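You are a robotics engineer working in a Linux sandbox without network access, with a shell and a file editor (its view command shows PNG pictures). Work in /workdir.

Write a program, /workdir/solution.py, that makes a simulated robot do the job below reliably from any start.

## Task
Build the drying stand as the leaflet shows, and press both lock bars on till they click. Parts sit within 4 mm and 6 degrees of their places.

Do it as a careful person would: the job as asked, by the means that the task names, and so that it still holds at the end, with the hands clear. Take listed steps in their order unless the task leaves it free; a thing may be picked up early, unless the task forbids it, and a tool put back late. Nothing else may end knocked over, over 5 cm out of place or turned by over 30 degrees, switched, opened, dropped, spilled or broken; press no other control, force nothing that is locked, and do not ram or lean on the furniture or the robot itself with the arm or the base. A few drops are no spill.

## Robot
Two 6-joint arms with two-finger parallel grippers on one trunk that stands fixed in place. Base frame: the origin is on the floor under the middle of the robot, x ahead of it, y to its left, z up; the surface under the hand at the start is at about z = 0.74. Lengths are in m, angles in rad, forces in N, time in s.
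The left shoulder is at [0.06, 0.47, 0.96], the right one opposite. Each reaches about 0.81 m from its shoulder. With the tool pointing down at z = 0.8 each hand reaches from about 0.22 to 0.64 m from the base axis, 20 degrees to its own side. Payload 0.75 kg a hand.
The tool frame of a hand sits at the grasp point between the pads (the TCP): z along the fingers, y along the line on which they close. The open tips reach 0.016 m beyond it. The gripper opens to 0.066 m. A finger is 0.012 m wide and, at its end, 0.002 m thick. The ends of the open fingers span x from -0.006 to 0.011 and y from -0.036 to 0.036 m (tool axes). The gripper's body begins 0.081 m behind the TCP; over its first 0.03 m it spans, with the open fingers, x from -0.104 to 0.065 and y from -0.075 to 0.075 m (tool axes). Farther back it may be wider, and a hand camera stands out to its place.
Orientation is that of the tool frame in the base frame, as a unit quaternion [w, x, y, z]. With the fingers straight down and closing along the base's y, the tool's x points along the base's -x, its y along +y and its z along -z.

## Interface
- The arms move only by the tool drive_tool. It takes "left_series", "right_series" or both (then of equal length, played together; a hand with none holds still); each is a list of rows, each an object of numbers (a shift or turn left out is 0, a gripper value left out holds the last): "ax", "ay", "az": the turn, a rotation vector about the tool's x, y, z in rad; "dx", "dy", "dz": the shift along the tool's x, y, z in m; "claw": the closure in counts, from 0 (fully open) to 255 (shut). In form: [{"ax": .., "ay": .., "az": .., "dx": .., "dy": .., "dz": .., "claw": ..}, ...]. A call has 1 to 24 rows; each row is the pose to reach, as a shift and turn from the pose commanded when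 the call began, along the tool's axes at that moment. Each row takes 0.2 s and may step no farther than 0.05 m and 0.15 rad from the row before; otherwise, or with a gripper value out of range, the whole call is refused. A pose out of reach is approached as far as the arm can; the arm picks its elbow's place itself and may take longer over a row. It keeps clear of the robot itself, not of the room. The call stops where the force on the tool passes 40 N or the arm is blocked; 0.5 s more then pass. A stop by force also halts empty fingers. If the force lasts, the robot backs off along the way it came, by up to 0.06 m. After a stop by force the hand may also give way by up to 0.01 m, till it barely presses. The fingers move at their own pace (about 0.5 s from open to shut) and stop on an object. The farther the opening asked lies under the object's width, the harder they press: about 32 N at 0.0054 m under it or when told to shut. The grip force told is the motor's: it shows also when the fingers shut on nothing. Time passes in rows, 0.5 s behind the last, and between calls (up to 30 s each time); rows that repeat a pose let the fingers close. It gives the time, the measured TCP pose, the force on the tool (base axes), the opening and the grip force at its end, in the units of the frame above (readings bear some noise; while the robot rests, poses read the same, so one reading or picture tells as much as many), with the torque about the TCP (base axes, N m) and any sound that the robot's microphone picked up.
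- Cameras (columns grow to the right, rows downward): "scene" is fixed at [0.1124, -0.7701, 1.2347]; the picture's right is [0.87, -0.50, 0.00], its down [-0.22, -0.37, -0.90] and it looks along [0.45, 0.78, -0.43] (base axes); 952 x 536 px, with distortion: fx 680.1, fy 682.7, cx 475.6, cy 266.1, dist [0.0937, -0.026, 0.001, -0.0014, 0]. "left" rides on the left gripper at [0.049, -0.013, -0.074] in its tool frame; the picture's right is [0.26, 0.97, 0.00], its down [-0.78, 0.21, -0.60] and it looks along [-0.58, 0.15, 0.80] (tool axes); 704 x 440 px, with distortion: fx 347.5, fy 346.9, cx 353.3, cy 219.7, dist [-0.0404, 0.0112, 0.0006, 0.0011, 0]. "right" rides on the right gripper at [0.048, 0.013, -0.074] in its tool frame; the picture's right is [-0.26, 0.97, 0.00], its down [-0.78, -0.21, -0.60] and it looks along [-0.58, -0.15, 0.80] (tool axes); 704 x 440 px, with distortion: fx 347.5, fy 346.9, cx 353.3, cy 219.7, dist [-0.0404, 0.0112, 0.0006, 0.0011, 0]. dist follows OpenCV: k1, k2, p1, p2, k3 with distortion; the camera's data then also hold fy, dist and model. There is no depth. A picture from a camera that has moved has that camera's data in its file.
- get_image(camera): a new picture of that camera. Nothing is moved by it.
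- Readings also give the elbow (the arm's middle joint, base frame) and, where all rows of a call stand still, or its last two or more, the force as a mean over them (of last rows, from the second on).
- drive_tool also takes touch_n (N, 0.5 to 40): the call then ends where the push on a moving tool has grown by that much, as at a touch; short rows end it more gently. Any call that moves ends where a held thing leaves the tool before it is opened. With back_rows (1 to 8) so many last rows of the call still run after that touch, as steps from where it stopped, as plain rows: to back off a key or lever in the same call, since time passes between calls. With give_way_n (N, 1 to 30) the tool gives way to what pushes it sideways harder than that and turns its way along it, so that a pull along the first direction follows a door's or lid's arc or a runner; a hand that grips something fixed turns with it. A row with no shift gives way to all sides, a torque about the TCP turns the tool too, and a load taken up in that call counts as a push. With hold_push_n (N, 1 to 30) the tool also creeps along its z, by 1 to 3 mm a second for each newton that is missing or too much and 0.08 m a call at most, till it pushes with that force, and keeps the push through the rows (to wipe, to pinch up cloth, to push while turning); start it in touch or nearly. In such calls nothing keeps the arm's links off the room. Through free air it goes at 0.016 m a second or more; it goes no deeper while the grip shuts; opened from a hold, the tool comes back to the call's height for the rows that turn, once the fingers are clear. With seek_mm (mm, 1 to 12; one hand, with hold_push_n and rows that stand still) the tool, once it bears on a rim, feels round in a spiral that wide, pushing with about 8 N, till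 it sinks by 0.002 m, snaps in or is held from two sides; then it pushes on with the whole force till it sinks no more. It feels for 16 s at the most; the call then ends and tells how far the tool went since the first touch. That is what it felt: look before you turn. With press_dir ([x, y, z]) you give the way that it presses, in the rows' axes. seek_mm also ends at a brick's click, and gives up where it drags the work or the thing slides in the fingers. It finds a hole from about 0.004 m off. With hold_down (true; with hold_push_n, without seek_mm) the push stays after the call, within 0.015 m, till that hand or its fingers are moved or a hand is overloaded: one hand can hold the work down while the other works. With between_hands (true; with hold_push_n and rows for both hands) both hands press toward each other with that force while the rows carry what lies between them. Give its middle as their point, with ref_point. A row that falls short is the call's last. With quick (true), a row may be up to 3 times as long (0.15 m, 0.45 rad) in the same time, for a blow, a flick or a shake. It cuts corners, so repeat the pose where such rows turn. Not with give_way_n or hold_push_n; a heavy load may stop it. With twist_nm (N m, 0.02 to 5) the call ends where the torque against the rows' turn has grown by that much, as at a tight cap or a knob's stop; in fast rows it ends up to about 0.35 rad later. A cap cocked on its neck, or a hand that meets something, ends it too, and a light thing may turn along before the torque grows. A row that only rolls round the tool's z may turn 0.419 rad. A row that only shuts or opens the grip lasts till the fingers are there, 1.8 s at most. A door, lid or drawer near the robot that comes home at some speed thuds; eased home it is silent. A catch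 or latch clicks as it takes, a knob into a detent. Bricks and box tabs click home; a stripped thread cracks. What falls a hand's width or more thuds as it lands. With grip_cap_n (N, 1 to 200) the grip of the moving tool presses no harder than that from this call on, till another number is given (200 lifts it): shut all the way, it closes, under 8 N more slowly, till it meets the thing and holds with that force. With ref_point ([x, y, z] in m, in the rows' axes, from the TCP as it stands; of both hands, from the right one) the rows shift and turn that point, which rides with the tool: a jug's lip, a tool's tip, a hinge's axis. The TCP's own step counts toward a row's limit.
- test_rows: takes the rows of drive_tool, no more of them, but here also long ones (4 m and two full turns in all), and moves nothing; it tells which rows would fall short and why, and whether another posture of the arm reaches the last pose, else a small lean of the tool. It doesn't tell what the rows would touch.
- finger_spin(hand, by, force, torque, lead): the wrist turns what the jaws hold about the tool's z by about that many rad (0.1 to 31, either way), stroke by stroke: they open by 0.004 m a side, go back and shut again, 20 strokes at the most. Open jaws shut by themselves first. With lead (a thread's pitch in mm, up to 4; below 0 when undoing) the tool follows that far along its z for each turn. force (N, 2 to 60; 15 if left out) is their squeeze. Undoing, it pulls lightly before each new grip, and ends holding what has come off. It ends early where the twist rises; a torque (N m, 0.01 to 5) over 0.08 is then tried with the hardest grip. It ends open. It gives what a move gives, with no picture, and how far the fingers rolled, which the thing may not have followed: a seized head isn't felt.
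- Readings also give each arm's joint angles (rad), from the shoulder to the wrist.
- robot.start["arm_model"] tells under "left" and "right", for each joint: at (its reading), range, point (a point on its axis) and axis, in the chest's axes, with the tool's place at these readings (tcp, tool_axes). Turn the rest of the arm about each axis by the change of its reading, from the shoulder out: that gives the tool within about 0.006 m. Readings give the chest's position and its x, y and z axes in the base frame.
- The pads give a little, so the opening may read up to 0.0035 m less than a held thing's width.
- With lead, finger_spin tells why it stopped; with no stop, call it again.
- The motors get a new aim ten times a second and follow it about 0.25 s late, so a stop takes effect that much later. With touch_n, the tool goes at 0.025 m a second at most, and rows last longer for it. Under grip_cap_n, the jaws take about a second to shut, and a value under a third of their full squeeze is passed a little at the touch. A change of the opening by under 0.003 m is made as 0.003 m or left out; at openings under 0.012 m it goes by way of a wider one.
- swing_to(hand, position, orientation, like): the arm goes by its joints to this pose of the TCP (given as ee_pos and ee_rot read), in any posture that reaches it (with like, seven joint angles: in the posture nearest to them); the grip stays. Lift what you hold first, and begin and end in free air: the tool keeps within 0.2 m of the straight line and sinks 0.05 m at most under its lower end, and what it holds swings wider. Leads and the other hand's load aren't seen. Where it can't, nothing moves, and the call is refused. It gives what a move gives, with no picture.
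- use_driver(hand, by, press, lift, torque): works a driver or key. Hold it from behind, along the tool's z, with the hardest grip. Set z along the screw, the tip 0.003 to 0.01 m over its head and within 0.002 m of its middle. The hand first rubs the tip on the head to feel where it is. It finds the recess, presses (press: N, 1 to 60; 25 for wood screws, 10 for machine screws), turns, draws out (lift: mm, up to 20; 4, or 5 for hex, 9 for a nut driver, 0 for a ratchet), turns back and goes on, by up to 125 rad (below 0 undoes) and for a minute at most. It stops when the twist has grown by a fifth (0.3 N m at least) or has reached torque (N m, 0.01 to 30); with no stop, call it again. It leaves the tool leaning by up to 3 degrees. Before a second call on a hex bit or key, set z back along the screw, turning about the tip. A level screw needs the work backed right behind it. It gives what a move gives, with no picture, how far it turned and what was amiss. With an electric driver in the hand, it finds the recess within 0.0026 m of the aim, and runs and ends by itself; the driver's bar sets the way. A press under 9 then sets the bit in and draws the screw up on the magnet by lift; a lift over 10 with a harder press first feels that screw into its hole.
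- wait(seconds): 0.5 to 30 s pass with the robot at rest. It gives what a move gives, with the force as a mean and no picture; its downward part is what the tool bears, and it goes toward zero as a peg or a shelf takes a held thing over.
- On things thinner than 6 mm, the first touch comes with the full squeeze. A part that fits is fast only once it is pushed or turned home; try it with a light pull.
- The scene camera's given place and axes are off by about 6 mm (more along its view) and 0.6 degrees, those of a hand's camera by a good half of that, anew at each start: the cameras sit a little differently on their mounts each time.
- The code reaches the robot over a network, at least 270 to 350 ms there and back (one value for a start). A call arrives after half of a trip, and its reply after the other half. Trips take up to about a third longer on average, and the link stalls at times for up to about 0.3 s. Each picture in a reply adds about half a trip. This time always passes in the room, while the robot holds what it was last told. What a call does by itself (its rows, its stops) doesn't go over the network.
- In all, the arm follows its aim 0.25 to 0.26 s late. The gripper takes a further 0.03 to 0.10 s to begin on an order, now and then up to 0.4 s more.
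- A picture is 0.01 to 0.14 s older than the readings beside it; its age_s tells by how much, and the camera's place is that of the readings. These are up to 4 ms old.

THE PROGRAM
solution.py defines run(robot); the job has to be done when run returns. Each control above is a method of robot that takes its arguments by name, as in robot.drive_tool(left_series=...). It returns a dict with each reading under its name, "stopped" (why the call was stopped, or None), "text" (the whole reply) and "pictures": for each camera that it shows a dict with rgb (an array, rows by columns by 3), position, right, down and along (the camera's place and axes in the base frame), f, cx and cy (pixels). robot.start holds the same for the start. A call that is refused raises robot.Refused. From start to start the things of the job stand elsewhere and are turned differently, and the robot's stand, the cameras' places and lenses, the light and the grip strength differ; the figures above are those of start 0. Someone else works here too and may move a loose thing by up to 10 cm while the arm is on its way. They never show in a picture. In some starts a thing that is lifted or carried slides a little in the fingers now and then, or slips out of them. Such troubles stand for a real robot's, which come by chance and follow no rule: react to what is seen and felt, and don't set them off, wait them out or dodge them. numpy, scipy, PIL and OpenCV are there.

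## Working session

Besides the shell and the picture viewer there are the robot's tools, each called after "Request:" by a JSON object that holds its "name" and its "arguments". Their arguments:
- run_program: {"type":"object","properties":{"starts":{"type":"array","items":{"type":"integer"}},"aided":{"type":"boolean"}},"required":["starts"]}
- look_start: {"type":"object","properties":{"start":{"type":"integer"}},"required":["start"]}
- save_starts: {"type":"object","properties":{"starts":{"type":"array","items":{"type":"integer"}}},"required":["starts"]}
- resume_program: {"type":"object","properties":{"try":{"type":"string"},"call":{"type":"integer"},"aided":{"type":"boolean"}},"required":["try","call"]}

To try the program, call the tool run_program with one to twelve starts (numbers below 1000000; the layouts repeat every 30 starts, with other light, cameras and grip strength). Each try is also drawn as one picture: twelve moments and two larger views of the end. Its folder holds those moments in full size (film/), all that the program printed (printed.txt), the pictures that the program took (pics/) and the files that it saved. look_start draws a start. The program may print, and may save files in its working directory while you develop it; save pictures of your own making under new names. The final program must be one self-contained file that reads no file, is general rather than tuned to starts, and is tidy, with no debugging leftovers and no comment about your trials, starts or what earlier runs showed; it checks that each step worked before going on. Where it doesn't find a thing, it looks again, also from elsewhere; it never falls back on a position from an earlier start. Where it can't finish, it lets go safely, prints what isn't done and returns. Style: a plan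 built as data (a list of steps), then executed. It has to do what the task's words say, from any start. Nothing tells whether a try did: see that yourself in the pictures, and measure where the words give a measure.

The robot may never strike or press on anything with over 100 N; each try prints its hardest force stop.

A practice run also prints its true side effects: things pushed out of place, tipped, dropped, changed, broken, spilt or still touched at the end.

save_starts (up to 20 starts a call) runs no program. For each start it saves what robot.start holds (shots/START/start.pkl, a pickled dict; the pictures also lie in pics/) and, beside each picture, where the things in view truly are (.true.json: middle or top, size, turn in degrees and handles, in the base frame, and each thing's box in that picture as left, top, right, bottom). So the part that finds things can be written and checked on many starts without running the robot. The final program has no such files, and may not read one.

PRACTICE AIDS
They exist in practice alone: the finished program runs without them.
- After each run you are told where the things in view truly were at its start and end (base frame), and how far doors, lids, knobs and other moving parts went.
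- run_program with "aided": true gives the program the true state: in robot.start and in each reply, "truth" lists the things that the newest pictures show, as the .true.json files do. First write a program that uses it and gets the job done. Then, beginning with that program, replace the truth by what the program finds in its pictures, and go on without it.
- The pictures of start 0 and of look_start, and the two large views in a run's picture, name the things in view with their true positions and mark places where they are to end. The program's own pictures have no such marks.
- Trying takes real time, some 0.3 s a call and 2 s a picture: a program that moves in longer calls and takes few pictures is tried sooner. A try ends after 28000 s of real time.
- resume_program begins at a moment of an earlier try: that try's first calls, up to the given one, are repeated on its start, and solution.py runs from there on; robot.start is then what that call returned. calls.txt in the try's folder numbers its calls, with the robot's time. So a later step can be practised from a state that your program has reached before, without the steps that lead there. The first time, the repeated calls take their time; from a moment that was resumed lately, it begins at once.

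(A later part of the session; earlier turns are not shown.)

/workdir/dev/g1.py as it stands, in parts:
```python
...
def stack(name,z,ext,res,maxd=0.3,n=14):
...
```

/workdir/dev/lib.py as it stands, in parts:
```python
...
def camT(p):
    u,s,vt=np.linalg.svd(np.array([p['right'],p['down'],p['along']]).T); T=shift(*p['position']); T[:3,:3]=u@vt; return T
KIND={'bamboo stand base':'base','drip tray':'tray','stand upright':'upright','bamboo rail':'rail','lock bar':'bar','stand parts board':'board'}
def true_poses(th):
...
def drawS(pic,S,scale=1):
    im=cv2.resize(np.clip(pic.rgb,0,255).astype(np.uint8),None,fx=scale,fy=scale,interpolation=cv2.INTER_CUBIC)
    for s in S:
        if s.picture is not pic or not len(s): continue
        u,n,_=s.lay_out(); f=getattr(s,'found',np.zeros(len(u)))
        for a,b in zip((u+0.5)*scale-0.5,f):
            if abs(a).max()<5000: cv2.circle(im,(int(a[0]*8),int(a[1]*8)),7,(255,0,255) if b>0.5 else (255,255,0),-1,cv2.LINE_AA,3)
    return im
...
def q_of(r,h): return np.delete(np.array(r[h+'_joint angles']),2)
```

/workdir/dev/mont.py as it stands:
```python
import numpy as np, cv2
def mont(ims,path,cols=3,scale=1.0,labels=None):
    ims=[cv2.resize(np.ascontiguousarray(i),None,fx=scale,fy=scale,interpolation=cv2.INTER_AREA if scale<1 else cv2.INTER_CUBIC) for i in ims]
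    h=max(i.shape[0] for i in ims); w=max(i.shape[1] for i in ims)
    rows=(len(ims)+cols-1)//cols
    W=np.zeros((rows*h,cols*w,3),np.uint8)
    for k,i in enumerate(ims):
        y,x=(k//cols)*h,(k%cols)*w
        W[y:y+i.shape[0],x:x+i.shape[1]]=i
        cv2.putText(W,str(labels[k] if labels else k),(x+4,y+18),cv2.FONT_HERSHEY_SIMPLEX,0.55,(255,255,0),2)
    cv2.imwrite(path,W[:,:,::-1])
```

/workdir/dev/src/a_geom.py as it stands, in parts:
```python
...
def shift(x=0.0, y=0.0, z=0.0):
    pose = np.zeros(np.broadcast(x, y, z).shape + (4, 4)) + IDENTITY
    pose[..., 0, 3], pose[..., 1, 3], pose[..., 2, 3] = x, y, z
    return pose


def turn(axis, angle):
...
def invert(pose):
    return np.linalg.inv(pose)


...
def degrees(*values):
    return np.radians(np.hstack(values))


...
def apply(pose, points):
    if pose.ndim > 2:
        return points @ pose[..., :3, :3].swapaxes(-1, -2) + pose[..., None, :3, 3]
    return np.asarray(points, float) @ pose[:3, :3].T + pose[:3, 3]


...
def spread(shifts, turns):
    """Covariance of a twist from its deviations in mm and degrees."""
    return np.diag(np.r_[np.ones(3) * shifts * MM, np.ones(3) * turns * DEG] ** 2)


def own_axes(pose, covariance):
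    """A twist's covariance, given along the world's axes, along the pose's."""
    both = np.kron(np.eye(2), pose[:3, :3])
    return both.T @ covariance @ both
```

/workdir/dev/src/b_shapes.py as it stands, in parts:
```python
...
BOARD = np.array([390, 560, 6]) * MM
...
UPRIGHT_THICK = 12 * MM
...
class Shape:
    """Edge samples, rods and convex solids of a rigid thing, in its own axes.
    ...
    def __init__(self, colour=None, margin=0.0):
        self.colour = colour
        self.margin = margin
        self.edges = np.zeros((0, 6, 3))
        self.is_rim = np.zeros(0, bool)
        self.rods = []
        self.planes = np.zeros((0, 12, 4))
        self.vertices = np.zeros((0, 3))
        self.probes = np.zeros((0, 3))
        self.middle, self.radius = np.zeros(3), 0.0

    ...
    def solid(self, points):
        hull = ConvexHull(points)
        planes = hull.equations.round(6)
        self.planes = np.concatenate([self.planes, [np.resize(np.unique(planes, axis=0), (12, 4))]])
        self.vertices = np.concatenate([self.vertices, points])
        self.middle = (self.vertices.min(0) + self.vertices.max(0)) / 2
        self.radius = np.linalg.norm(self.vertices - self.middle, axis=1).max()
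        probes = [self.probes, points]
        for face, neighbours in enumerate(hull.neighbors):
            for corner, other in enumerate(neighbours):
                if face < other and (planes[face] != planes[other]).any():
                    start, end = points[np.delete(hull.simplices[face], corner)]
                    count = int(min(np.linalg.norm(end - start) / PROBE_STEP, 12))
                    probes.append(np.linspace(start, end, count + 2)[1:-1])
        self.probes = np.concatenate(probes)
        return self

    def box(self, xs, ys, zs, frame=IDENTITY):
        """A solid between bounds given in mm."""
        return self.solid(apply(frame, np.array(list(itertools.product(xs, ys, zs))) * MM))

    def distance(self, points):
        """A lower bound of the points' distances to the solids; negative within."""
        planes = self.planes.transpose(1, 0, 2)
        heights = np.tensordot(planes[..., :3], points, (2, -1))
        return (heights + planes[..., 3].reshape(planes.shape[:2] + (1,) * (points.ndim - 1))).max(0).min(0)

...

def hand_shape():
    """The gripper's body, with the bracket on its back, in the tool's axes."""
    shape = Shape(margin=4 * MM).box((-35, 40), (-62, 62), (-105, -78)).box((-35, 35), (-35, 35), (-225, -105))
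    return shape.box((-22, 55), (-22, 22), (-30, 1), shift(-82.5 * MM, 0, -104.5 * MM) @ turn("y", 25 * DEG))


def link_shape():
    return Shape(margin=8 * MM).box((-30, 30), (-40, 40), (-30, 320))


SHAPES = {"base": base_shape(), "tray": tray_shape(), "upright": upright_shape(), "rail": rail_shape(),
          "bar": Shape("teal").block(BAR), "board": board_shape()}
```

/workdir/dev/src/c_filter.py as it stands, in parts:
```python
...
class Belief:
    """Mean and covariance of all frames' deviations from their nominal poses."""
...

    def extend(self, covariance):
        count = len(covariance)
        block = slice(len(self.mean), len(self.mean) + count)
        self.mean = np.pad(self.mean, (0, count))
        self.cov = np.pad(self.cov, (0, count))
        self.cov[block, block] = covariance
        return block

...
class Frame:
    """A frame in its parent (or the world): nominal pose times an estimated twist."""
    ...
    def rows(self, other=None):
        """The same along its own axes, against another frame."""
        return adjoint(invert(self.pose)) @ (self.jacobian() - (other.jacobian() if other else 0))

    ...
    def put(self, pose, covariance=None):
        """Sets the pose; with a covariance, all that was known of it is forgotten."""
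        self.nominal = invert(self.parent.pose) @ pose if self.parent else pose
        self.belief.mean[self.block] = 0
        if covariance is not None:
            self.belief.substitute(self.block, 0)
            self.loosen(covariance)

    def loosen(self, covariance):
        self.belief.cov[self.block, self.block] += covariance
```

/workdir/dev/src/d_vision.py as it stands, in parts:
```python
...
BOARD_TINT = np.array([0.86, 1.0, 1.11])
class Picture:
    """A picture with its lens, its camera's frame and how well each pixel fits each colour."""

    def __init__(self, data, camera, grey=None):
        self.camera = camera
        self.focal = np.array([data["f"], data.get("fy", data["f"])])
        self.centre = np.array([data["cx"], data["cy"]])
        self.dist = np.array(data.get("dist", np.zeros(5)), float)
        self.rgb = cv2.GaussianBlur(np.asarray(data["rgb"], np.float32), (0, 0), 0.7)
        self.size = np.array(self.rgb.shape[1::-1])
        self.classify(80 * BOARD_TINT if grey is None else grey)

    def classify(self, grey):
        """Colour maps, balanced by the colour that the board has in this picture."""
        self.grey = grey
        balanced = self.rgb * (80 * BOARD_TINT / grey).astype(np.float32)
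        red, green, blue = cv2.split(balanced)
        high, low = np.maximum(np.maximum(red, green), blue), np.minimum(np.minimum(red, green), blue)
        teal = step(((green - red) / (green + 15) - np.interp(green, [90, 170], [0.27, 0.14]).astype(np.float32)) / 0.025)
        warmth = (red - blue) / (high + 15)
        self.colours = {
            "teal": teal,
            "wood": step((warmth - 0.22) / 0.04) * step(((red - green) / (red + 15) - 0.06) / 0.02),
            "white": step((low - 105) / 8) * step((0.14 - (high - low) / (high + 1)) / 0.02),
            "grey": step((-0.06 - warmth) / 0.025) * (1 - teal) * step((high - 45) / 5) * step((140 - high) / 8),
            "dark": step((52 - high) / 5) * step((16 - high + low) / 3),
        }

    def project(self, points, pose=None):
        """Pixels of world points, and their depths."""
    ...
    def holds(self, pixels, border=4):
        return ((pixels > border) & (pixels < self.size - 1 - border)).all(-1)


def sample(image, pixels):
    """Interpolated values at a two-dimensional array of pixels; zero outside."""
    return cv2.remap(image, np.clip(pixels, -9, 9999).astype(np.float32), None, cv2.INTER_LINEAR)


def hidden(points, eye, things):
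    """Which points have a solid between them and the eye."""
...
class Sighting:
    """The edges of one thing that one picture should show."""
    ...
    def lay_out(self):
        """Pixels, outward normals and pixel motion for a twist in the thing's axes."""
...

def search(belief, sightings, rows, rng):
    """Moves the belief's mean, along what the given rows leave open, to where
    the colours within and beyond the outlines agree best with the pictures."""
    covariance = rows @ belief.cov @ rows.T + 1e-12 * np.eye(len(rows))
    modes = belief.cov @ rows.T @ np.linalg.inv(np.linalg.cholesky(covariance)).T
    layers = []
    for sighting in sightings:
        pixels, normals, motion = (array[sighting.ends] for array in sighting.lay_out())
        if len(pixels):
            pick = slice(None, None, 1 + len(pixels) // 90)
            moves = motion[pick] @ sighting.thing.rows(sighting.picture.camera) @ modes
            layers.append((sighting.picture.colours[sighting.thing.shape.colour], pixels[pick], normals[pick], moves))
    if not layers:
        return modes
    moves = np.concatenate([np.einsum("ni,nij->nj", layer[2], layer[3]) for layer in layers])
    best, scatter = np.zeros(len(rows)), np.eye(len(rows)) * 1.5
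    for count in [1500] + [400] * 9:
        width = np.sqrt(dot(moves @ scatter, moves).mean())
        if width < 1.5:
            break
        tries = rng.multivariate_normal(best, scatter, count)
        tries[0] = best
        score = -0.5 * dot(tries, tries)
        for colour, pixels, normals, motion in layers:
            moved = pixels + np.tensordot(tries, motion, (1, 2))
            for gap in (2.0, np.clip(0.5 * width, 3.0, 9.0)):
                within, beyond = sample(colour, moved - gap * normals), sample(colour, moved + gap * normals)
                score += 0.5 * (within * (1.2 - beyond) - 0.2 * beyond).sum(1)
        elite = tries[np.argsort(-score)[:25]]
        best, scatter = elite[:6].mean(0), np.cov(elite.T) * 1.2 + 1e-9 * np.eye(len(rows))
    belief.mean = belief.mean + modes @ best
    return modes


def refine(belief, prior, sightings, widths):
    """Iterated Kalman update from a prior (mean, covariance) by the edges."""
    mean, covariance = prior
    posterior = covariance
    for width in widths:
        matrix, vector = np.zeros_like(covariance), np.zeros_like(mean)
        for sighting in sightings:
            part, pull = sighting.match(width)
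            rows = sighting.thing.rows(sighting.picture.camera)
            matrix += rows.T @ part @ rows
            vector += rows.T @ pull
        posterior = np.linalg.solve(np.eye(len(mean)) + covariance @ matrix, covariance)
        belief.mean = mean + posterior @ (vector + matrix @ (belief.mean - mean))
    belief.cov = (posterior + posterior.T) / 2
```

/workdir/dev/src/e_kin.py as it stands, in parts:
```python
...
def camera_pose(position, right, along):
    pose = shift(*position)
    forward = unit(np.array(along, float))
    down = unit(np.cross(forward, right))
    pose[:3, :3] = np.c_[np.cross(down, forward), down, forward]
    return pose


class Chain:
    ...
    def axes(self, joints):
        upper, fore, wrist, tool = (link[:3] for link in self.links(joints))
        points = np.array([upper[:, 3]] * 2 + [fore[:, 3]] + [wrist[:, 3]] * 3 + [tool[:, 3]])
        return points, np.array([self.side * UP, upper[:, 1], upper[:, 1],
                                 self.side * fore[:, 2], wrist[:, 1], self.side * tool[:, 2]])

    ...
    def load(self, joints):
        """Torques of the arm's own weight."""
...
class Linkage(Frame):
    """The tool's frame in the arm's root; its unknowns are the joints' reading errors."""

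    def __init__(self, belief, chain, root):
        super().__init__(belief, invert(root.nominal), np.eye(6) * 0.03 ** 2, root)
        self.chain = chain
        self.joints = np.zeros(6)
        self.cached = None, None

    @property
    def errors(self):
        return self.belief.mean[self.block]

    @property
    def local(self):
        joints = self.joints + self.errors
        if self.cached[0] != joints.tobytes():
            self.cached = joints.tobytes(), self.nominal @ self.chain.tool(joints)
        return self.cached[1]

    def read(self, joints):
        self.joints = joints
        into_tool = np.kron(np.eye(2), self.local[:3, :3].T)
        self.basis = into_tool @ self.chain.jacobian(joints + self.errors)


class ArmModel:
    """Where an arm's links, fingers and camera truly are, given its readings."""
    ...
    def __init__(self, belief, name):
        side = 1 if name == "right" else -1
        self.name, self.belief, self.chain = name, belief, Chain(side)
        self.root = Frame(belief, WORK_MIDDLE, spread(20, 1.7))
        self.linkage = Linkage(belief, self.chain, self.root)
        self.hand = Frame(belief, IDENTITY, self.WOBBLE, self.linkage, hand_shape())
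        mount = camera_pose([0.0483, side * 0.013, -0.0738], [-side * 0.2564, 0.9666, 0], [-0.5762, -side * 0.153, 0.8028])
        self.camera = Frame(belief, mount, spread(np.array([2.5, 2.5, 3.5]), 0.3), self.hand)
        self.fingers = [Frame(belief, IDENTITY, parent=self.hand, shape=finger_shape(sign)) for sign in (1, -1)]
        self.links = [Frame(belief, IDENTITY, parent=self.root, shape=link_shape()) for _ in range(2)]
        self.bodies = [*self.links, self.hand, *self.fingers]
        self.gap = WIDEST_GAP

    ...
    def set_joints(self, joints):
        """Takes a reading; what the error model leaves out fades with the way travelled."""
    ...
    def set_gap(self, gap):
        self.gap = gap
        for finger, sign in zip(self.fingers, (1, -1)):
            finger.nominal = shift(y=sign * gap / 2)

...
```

View /workdir/dev/m0.png

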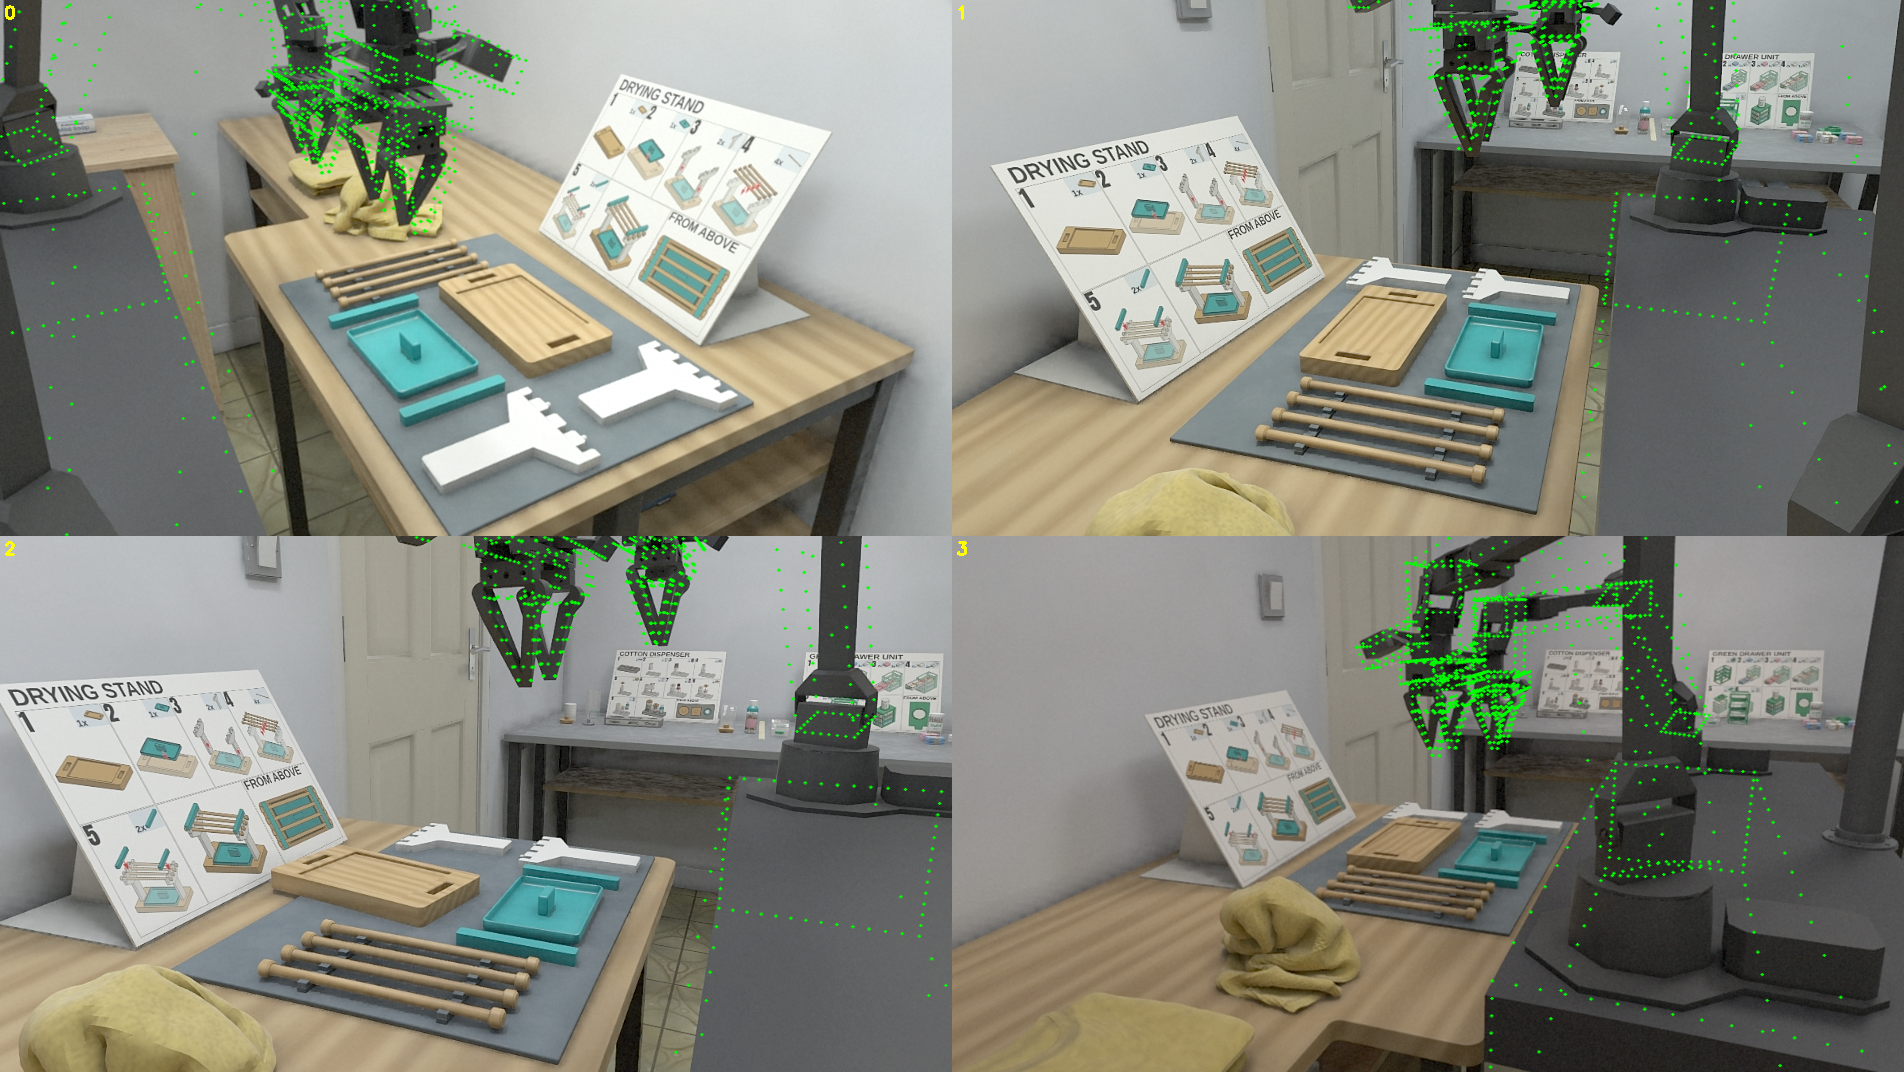

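```bash
cd /workdir/dev && python3 - <<'E'
p='src/b_shapes.py'; s=open(p).read()
a=s.index('def hand_shape'); b=s.index('SHAPES = ')
s=s[:a]+'''def hand_shape(mount):
    """The gripper's body, with its camera and the bracket on its back, in the tool's axes."""
    shape = Shape(margin=4 * MM).box((-35, 40), (-62, 62), (-105, -79)).box((-35, 35), (-35, 35), (-225, -105))
    shape.box((-13, 13), (-13, 13), (-20, 0), mount)
    return shape.box((-22, 55), (-22, 22), (-30, 1), shift(-82.5 * MM, 0, -104.5 * MM) @ turn("y", 25 * DEG))


def link_shapes():
    return [Shape(margin=8 * MM).box(xs, (-35, 35), (-30, 320)) for xs in [(-70, 30), (-28, 28)]]


def trunk_shape():
    shape = Shape(margin=5 * MM).box((-300, 185), (-600, 600), (0, 835))
    return shape.box((0, 125), (405, 535), (835, 1000)).box((0, 125), (-535, -405), (835, 1000))


'''+s[b:]
open(p,'w').write(s)
p='src/e_kin.py'; s=open(p).read()
s=s.replace('''        self.hand = Frame(belief, IDENTITY, self.WOBBLE, self.linkage, hand_shape())
''','').replace('''        self.camera = Frame(''','''        self.hand = Frame(belief, IDENTITY, self.WOBBLE, self.linkage, hand_shape(mount))
        self.camera = Frame(''').replace('shape=link_shape()) for _ in range(2)]','shape=shape) for shape in link_shapes()]')
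open(p,'w').write(s)

p='src/d_vision.py'; s=open(p).read()
a=s.index('def search'); b=s.index('def refine')
s=s[:a]+'''def search(belief, sightings, rows, rng):
    """Moves the belief, along what the given rows leave open, to where the
    colours within and beyond the outlines agree best with the pictures."""
    covariance = rows @ belief.cov @ rows.T + 1e-12 * np.eye(len(rows))
    modes = belief.cov @ rows.T @ np.linalg.inv(np.linalg.cholesky(covariance)).T
    layers = []
    for sighting in sightings:
        pixels, normals, motion = (array[sighting.ends] for array in sighting.lay_out())
        if len(pixels) > 5:
            pick = slice(None, None, 1 + len(pixels) // 90)
            moves = motion[pick] @ sighting.thing.rows(sighting.picture.camera) @ modes
            layers.append((sighting.picture.colours[sighting.thing.shape.colour], pixels[pick], normals[pick], moves))
    if not layers:
        return
    moves = np.concatenate([layer[3].reshape(-1, len(rows)) for layer in layers])
    best, scatter = np.zeros(len(rows)), np.eye(len(rows)) * 1.5
    for count in [1500] + [400] * 7:
        width = np.sqrt(dot(moves @ scatter, moves).mean())
        if width < 2.0:
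            break
        tries = rng.multivariate_normal(best, scatter, count, method="cholesky")
        tries[0] = best
        score = -0.5 * dot(tries, tries)
        for colour, pixels, normals, motion in layers:
            moved = pixels + np.tensordot(tries, motion, (1, 2))
            for gap in (2.0, np.clip(0.5 * width, 3.0, 9.0)):
                within, beyond = sample(colour, moved - gap * normals), sample(colour, moved + gap * normals)
                score += 0.5 * (within * (1.2 - beyond) - 0.2 * beyond).sum(1)
        elite = tries[np.argsort(-score)[:25]]
        best, scatter = elite[0], np.cov(elite.T) * 1.2 + 1e-9 * np.eye(len(rows))
    seen = np.linalg.inv(np.eye(len(rows)) + moves.T @ moves / len(moves) * 10)
    belief.mean = belief.mean + modes @ best
    belief.cov = belief.cov - modes @ (np.eye(len(rows)) - seen) @ modes.T


'''+s[b:]
open(p,'w').write(s)
E
cat > src/f_world.py <<'E'
# --------------------------------------------------------------------------
# The world: finding things and keeping track of them
# --------------------------------------------------------------------------

KIT = {"base": 1, "tray": 1, "upright": 2, "bar": 2, "rail": 4}
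LYING = {"board": IDENTITY, "base": IDENTITY, "tray": IDENTITY, "bar": IDENTITY, "rail": shift(z=9 * MM),
         "upright": shift(-90 * MM, 0, UPRIGHT_THICK / 2) @ turn("y", np.pi / 2)}
BOARD_Z = TABLE_Z + BOARD[2]
MAP_CORNER, MAP_END = np.array([0.15, -0.6]), np.array([0.87, 0.6])
WELL_SEEN, POORLY_SEEN = 0.6, 0.42


def support(sightings, thing):
    """The share of a thing's edges that were found, and how many were looked for."""
    own = [sighting for sighting in sightings if sighting.thing is thing]
    count = sum(map(len, own))
    return sum(len(sighting) * sighting.support for sighting in own) / max(count, 1), count


def footprint(shape, pose, cell):
    """A shape seen from above, on a grid that is centred on the world's origin."""
    half = int(np.abs(apply(pose, shape.vertices)[:, :2]).max() / cell) + 8
    mask = np.zeros((2 * half + 1,) * 2, np.uint8)
    for solid in shape.solids:
        corners = (apply(pose, solid)[:, 1::-1] / cell + half) * 16
        cv2.fillConvexPoly(mask, cv2.convexHull(corners.round().astype(np.int32)), 1, shift=4)
    return mask


class Thing(Frame):
    def __init__(self, belief, kind):
        super().__init__(belief, IDENTITY, spread(1, 1), shape=SHAPES[kind])
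        self.kind = kind
        self.found = False
        self.fitted = False

    def unsettle(self, millimetres, angle):
        """Allows for its having slid and turned on whatever it lies on."""
        self.loosen(own_axes(self.pose, spread(millimetres * np.array([1, 1, 0.08]), angle * np.array([0.1, 0.1, 1]))))


class World:
    def __init__(self, scene):
        self.belief = Belief()
        self.rng = np.random.default_rng(0)
        self.arms = {name: ArmModel(self.belief, name) for name in ("left", "right")}
        self.cameras = {name: arm.camera for name, arm in self.arms.items()}
        self.cameras["scene"] = Frame(self.belief, camera_pose(scene["position"], scene["right"], scene["along"]),
                                      spread(np.array([5, 5, 10]), 0.6))
        self.greys = {}
        self.board = Thing(self.belief, "board")
        self.parts = [Thing(self.belief, kind) for kind, count in KIT.items() for _ in range(count)]
        self.base = self.parts[0]
        self.trunk = Frame(self.belief, IDENTITY, shape=trunk_shape())

    def known(self):
        return [thing for thing in [self.board, *self.parts] if thing.found]

    def screens(self, picture):
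        """All that may hide something in a picture."""
        bodies = [body for arm in self.arms.values() for body in arm.bodies if body is not picture.camera.parent]
        return [self.trunk, *bodies, *(part for part in self.parts if part.found)]

    def develop(self, name, data):
        """Makes a Picture whose colours are balanced on the board."""
        picture = Picture(data, self.cameras[name])
        middle = self.board.pose if self.board.found else shift(0.47, 0, BOARD_Z)
        points = apply(middle, (self.rng.random((600, 3)) - 0.5) * BOARD * [1, 1, 0])
        pixels, depth = picture.project(points)
        shown = picture.holds(pixels) & (depth > 0) & ~hidden(points, picture.camera.pose[:3, 3], self.screens(picture))
        colours = sample(picture.rgb, pixels[None])[0][shown]
        tint = colours / BOARD_TINT
        colours = colours[(np.ptp(tint, axis=1) < 0.25 * tint[:, 1]) & (tint[:, 1] > 35) & (tint[:, 1] < 150)]
        if len(colours) > 30:
            self.greys[name] = np.quantile(colours, 0.6, axis=0)
        picture.classify(self.greys.get(name, 80 * BOARD_TINT))
        return picture

    def sight(self, pictures, things):
        sightings = [Sighting(picture, thing, self.screens(picture)) for picture in pictures for thing in things]
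        return [sighting for sighting in sightings if len(sighting) > 5]

    def aim_camera(self, arm, picture):
        """Finds how a hand's camera sits on its mount from the fingers in its picture."""
        prior = self.belief.state
        search(self.belief, self.sight([picture], arm.fingers), arm.camera.rows(arm.hand), self.rng)
        refine(self.belief, prior, self.sight([picture], arm.fingers), (4, 2, 1.2))

    def align(self, pictures, things):
        """One update of the belief by the edges of these things."""
        belief, prior = self.belief, self.belief.state
        sightings = self.sight(pictures, things)
        for picture in pictures:
            landmarks = [sighting for sighting in sightings if sighting.picture is picture]
            search(belief, landmarks, picture.camera.rows(self.board), self.rng)
        for thing in things:
            own = [sighting for sighting in sightings if sighting.thing is thing]
            if own:
                search(belief, own, thing.rows(max(own, key=len).picture.camera), self.rng)
        refine(belief, prior, sightings, (3.5, 2))
        sightings = self.sight(pictures, things)
        refine(belief, prior, sightings, (2, 1.2))
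        return sightings

    def absorb(self, pictures):
        """Updates the belief by new pictures. A thing that is not where it was
        believed to be is looked for nearby, and failing that counts as lost."""
        prior, things = self.belief.state, self.known()
        sightings = self.align(pictures, things)
        doubtful = []
        for part in things[1:]:
            share, count = support(sightings, part)
            if count and share < WELL_SEEN:
                doubtful.append((part, share, count))
        if not doubtful:
            return sightings
        self.belief.state = prior
        sightings = self.align(pictures, [thing for thing in things if all(thing is not entry[0] for entry in doubtful)])
        for part, share, count in doubtful:
            prior = self.belief.state
            part.unsettle(8, 5)
            moved = self.align(pictures, [part])
            if count > 40 and support(moved, part)[0] > max(share + 0.15, WELL_SEEN):
                sightings += moved
                continue
            self.belief.state = prior
            if share > POORLY_SEEN:
                sightings += self.align(pictures, [part])
            elif count > 60 and share < 0.3:
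                part.found = False
        return sightings

    def colour_map(self, pictures, kind, level, cell):
        """From above: how much each spot looks like a thing of this kind
        lying on the given level, and whether the spot is seen at all."""
        shape = SHAPES[kind]
        heights = level + apply(LYING[kind], shape.vertices)[:, 2]
        heights = [heights.mean()] if kind == "rail" else [heights.min(), min(heights.max(), level + 14 * MM)]
        xs, ys = (np.arange(*bounds, cell) for bounds in zip(MAP_CORNER, MAP_END))
        grid = np.stack(np.broadcast_arrays(xs[:, None], ys, 0.0), -1)
        total, weights = 0.0, 1e-9
        for picture in pictures:
            looks = 1.0
            for height in heights:
                pixels, depth = picture.project(grid + height * UP)
                looks = np.minimum(looks, sample(picture.colours[shape.colour], pixels))
            if kind == "rail":
                light = sample(picture.rgb[..., 0].copy(), pixels)
                disc = cv2.getStructuringElement(cv2.MORPH_ELLIPSE, (13, 13))
                looks *= np.clip(cv2.morphologyEx(light, cv2.MORPH_TOPHAT, disc) / (light + 10) / 0.2, 0, 1)
            coarse = grid[1::3, 1::3] + heights[-1] * UP
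            blocked = hidden(coarse.reshape(-1, 3), picture.camera.pose[:3, 3], self.screens(picture))
            blocked = cv2.resize(blocked.reshape(coarse.shape[:2]).astype(np.float32), (len(ys), len(xs))) > 0
            weight = (picture.holds(pixels) & (depth > 0) & ~blocked) * (picture.focal[0] / np.maximum(depth, 0.1)) ** 2
            total, weights = total + weight * looks, weights + weight
        seen = weights > 1
        if kind == "base":
            seen &= self.board.shape.distance(apply(invert(self.board.pose), grid + BOARD_Z * UP)) < 2 * MM
        return (total / weights * seen).astype(np.float32), seen.astype(np.float32)

    def candidates(self, pictures, kind, level):
        """Likely poses of a lying thing, the best first."""
        cell = {"board": 6, "rail": 2, "bar": 2}.get(kind, 3) * MM
        looks, seen = self.colour_map(pictures, kind, level, cell)
        best, best_yaw = np.zeros_like(looks), np.zeros_like(looks)
        for yaw in degrees(np.arange(-90, 270 if kind == "upright" else 90, 3 if kind == "rail" else 6)):
            within = footprint(SHAPES[kind], turn("z", yaw) @ LYING[kind], cell)
            around = cv2.dilate(within, np.ones((3, 3)), iterations=5) - cv2.dilate(within, np.ones((3, 3)))
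            kernel = (within / within.sum() - around / around.sum()).astype(np.float32)
            score = cv2.filter2D(looks - 0.4 * seen, -1, kernel, borderType=cv2.BORDER_CONSTANT)
            best_yaw[score > best] = yaw
            best = np.maximum(best, score)
        poses = []
        while best.max() > 0.25 and len(poses) < 6:
            row, column = np.unravel_index(best.argmax(), best.shape)
            poses.append(shift(*(MAP_CORNER + cell * np.array([row, column])), level)
                         @ turn("z", best_yaw[row, column]) @ LYING[kind])
            along, across = np.ptp(apply(LYING[kind], SHAPES[kind].vertices), axis=0)[:2] / cell
            cv2.ellipse(best, (int(column), int(row)), (int(across * 0.8), int(along * 0.8)),
                        float(-best_yaw[row, column] / DEG), 0, 360, 0, -1)
        return poses

    def detect(self, pictures, kind, level=BOARD_Z):
        """Looks all over these pictures for the lost things of a kind."""
        lost = [thing for thing in [self.board, *self.parts] if thing.kind == kind and not thing.found]
        for pose in self.candidates(pictures, kind, level) if lost else []:
            thing, prior = lost[0], self.belief.state
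            thing.parent, thing.fitted = None, False
            thing.put(pose, own_axes(pose, spread(np.array([15, 15, 0]), np.array([0, 0, 4]))) if kind == "board" else spread(0, 0))
            if kind != "board":
                thing.unsettle(10, 6)
            share, count = support(self.align(pictures, [thing]), thing)
            crowded = any(other.shape.distance(apply(invert(other.pose) @ thing.pose, thing.shape.middle[None])) < 0
                          for other in self.known()[1:])
            thing.found = share > POORLY_SEEN and count > 25 and not crowded
            thing.note = share, count
            if not thing.found:
                self.belief.state = prior
                continue
            lost.pop(0)
            if not lost:
                break


E
python3 - <<'E'
p='src/c_filter.py'; s=open(p).read()
s=s.replace('''    def extend(self''','''    @property
    def state(self):
        return self.mean.copy(), self.cov.copy()

    @state.setter
    def state(self, state):
        self.mean, self.cov = state[0].copy(), state[1].copy()

    def extend(self''',1); open(p,'w').write(s)
p='src/b_shapes.py'; s=open(p).read()
s=s.replace('''        self.rods = []
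''','''        self.rods, self.solids = [], []
''').replace('''        hull = ConvexHull(points)
''','''        self.solids.append(points)
        hull = ConvexHull(points)
'''); open(p,'w').write(s)
p='src/d_vision.py'; s=open(p).read()
s=s.replace('camera, grey=None):','camera):').replace('''        self.classify(80 * BOARD_TINT if grey is None else grey)
''','''        self.colours = {}
''').replace('''        self.grey = grey
''',''); open(p,'w').write(s)
E
cat >> lib.py <<'E'
def shot_truth(s):
    th={}
    for f in glob.glob(f'/workdir/shots/{s}/pics/*.true.json'):
        j=json.load(open(f)); j=j if isinstance(j,list) else j.get('things',j)
        for t in j: th[(t['name'],tuple(t['centre']))]=t
    return true_poses(th.values())
def errs(W,tp):
    out=[]
    for t in [W.board]+W.parts:
        if not t.found: out.append(t.kind[:3]+' --'); continue
        c=apply(t.pose,t.shape.middle); e=[np.linalg.norm(apply(T,t.shape.middle)-c) for k,T in tp if k==t.kind]
        out.append('%s %.0f/%.2f'%(t.kind[:3],1e3*min(e or [0]),getattr(t,'note',[0])[0]))
    return ' '.join(out)
E
cat > d1.py <<'E'
from lib import *
ims=[]
for s in map(int,sys.argv[1:]):
    st=pickle.load(open(f'../shots/{s}/start.pkl','rb')); t0=time.time()
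    W=World(st['pictures']['scene'])
    for a in W.arms.values(): a.set_joints(q_of(st,a.name)); a.set_gap(0.066)
    pic=W.develop('scene',st['pictures']['scene'])
    for k in ['board',*KIT]: W.detect([pic],k)
    print(s,'%.1f'%(time.time()-t0),W.greys['scene'].round(),errs(W,shot_truth(s)))
    S=W.absorb([pic]); ims.append(drawS(pic,S))
mont(ims[:4],'m0.png',2,1)
E
python3 d1.py 0 5 6 8
```

```text
0 2.6 [ 91. 106. 107.] boa 9/0.72 bas 7/0.85 tra 11/0.73 upr 8/0.70 upr 7/0.69 bar 8/0.87 bar 10/0.78 rai 13/0.75 rai 15/0.76 rai 14/0.76 rai 374/0.50
5 2.6 [76. 86. 91.] boa 14/0.45 bas 13/0.86 tra 68/0.44 upr 377/0.43 upr 26/0.48 bar 8/0.83 bar 83/0.48 rai 10/0.73 rai 12/0.55 rai 12/0.52 rai 12/0.59
6 2.4 [75. 81. 79.] boa -- bas -- tra 16/0.80 upr 27/0.52 upr 27/0.57 bar 21/0.82 bar 123/0.51 rai 8/0.57 rai 9/0.59 rai 11/0.53 rai 9/0.55
8 2.3 [49. 55. 56.] boa -- bas -- tra 89/0.53 upr 61/0.67 upr 56/0.55 bar 102/0.54 bar 121/0.54 rai 24/0.68 rai 24/0.65 rai 52/0.66 rai 297/0.66
```

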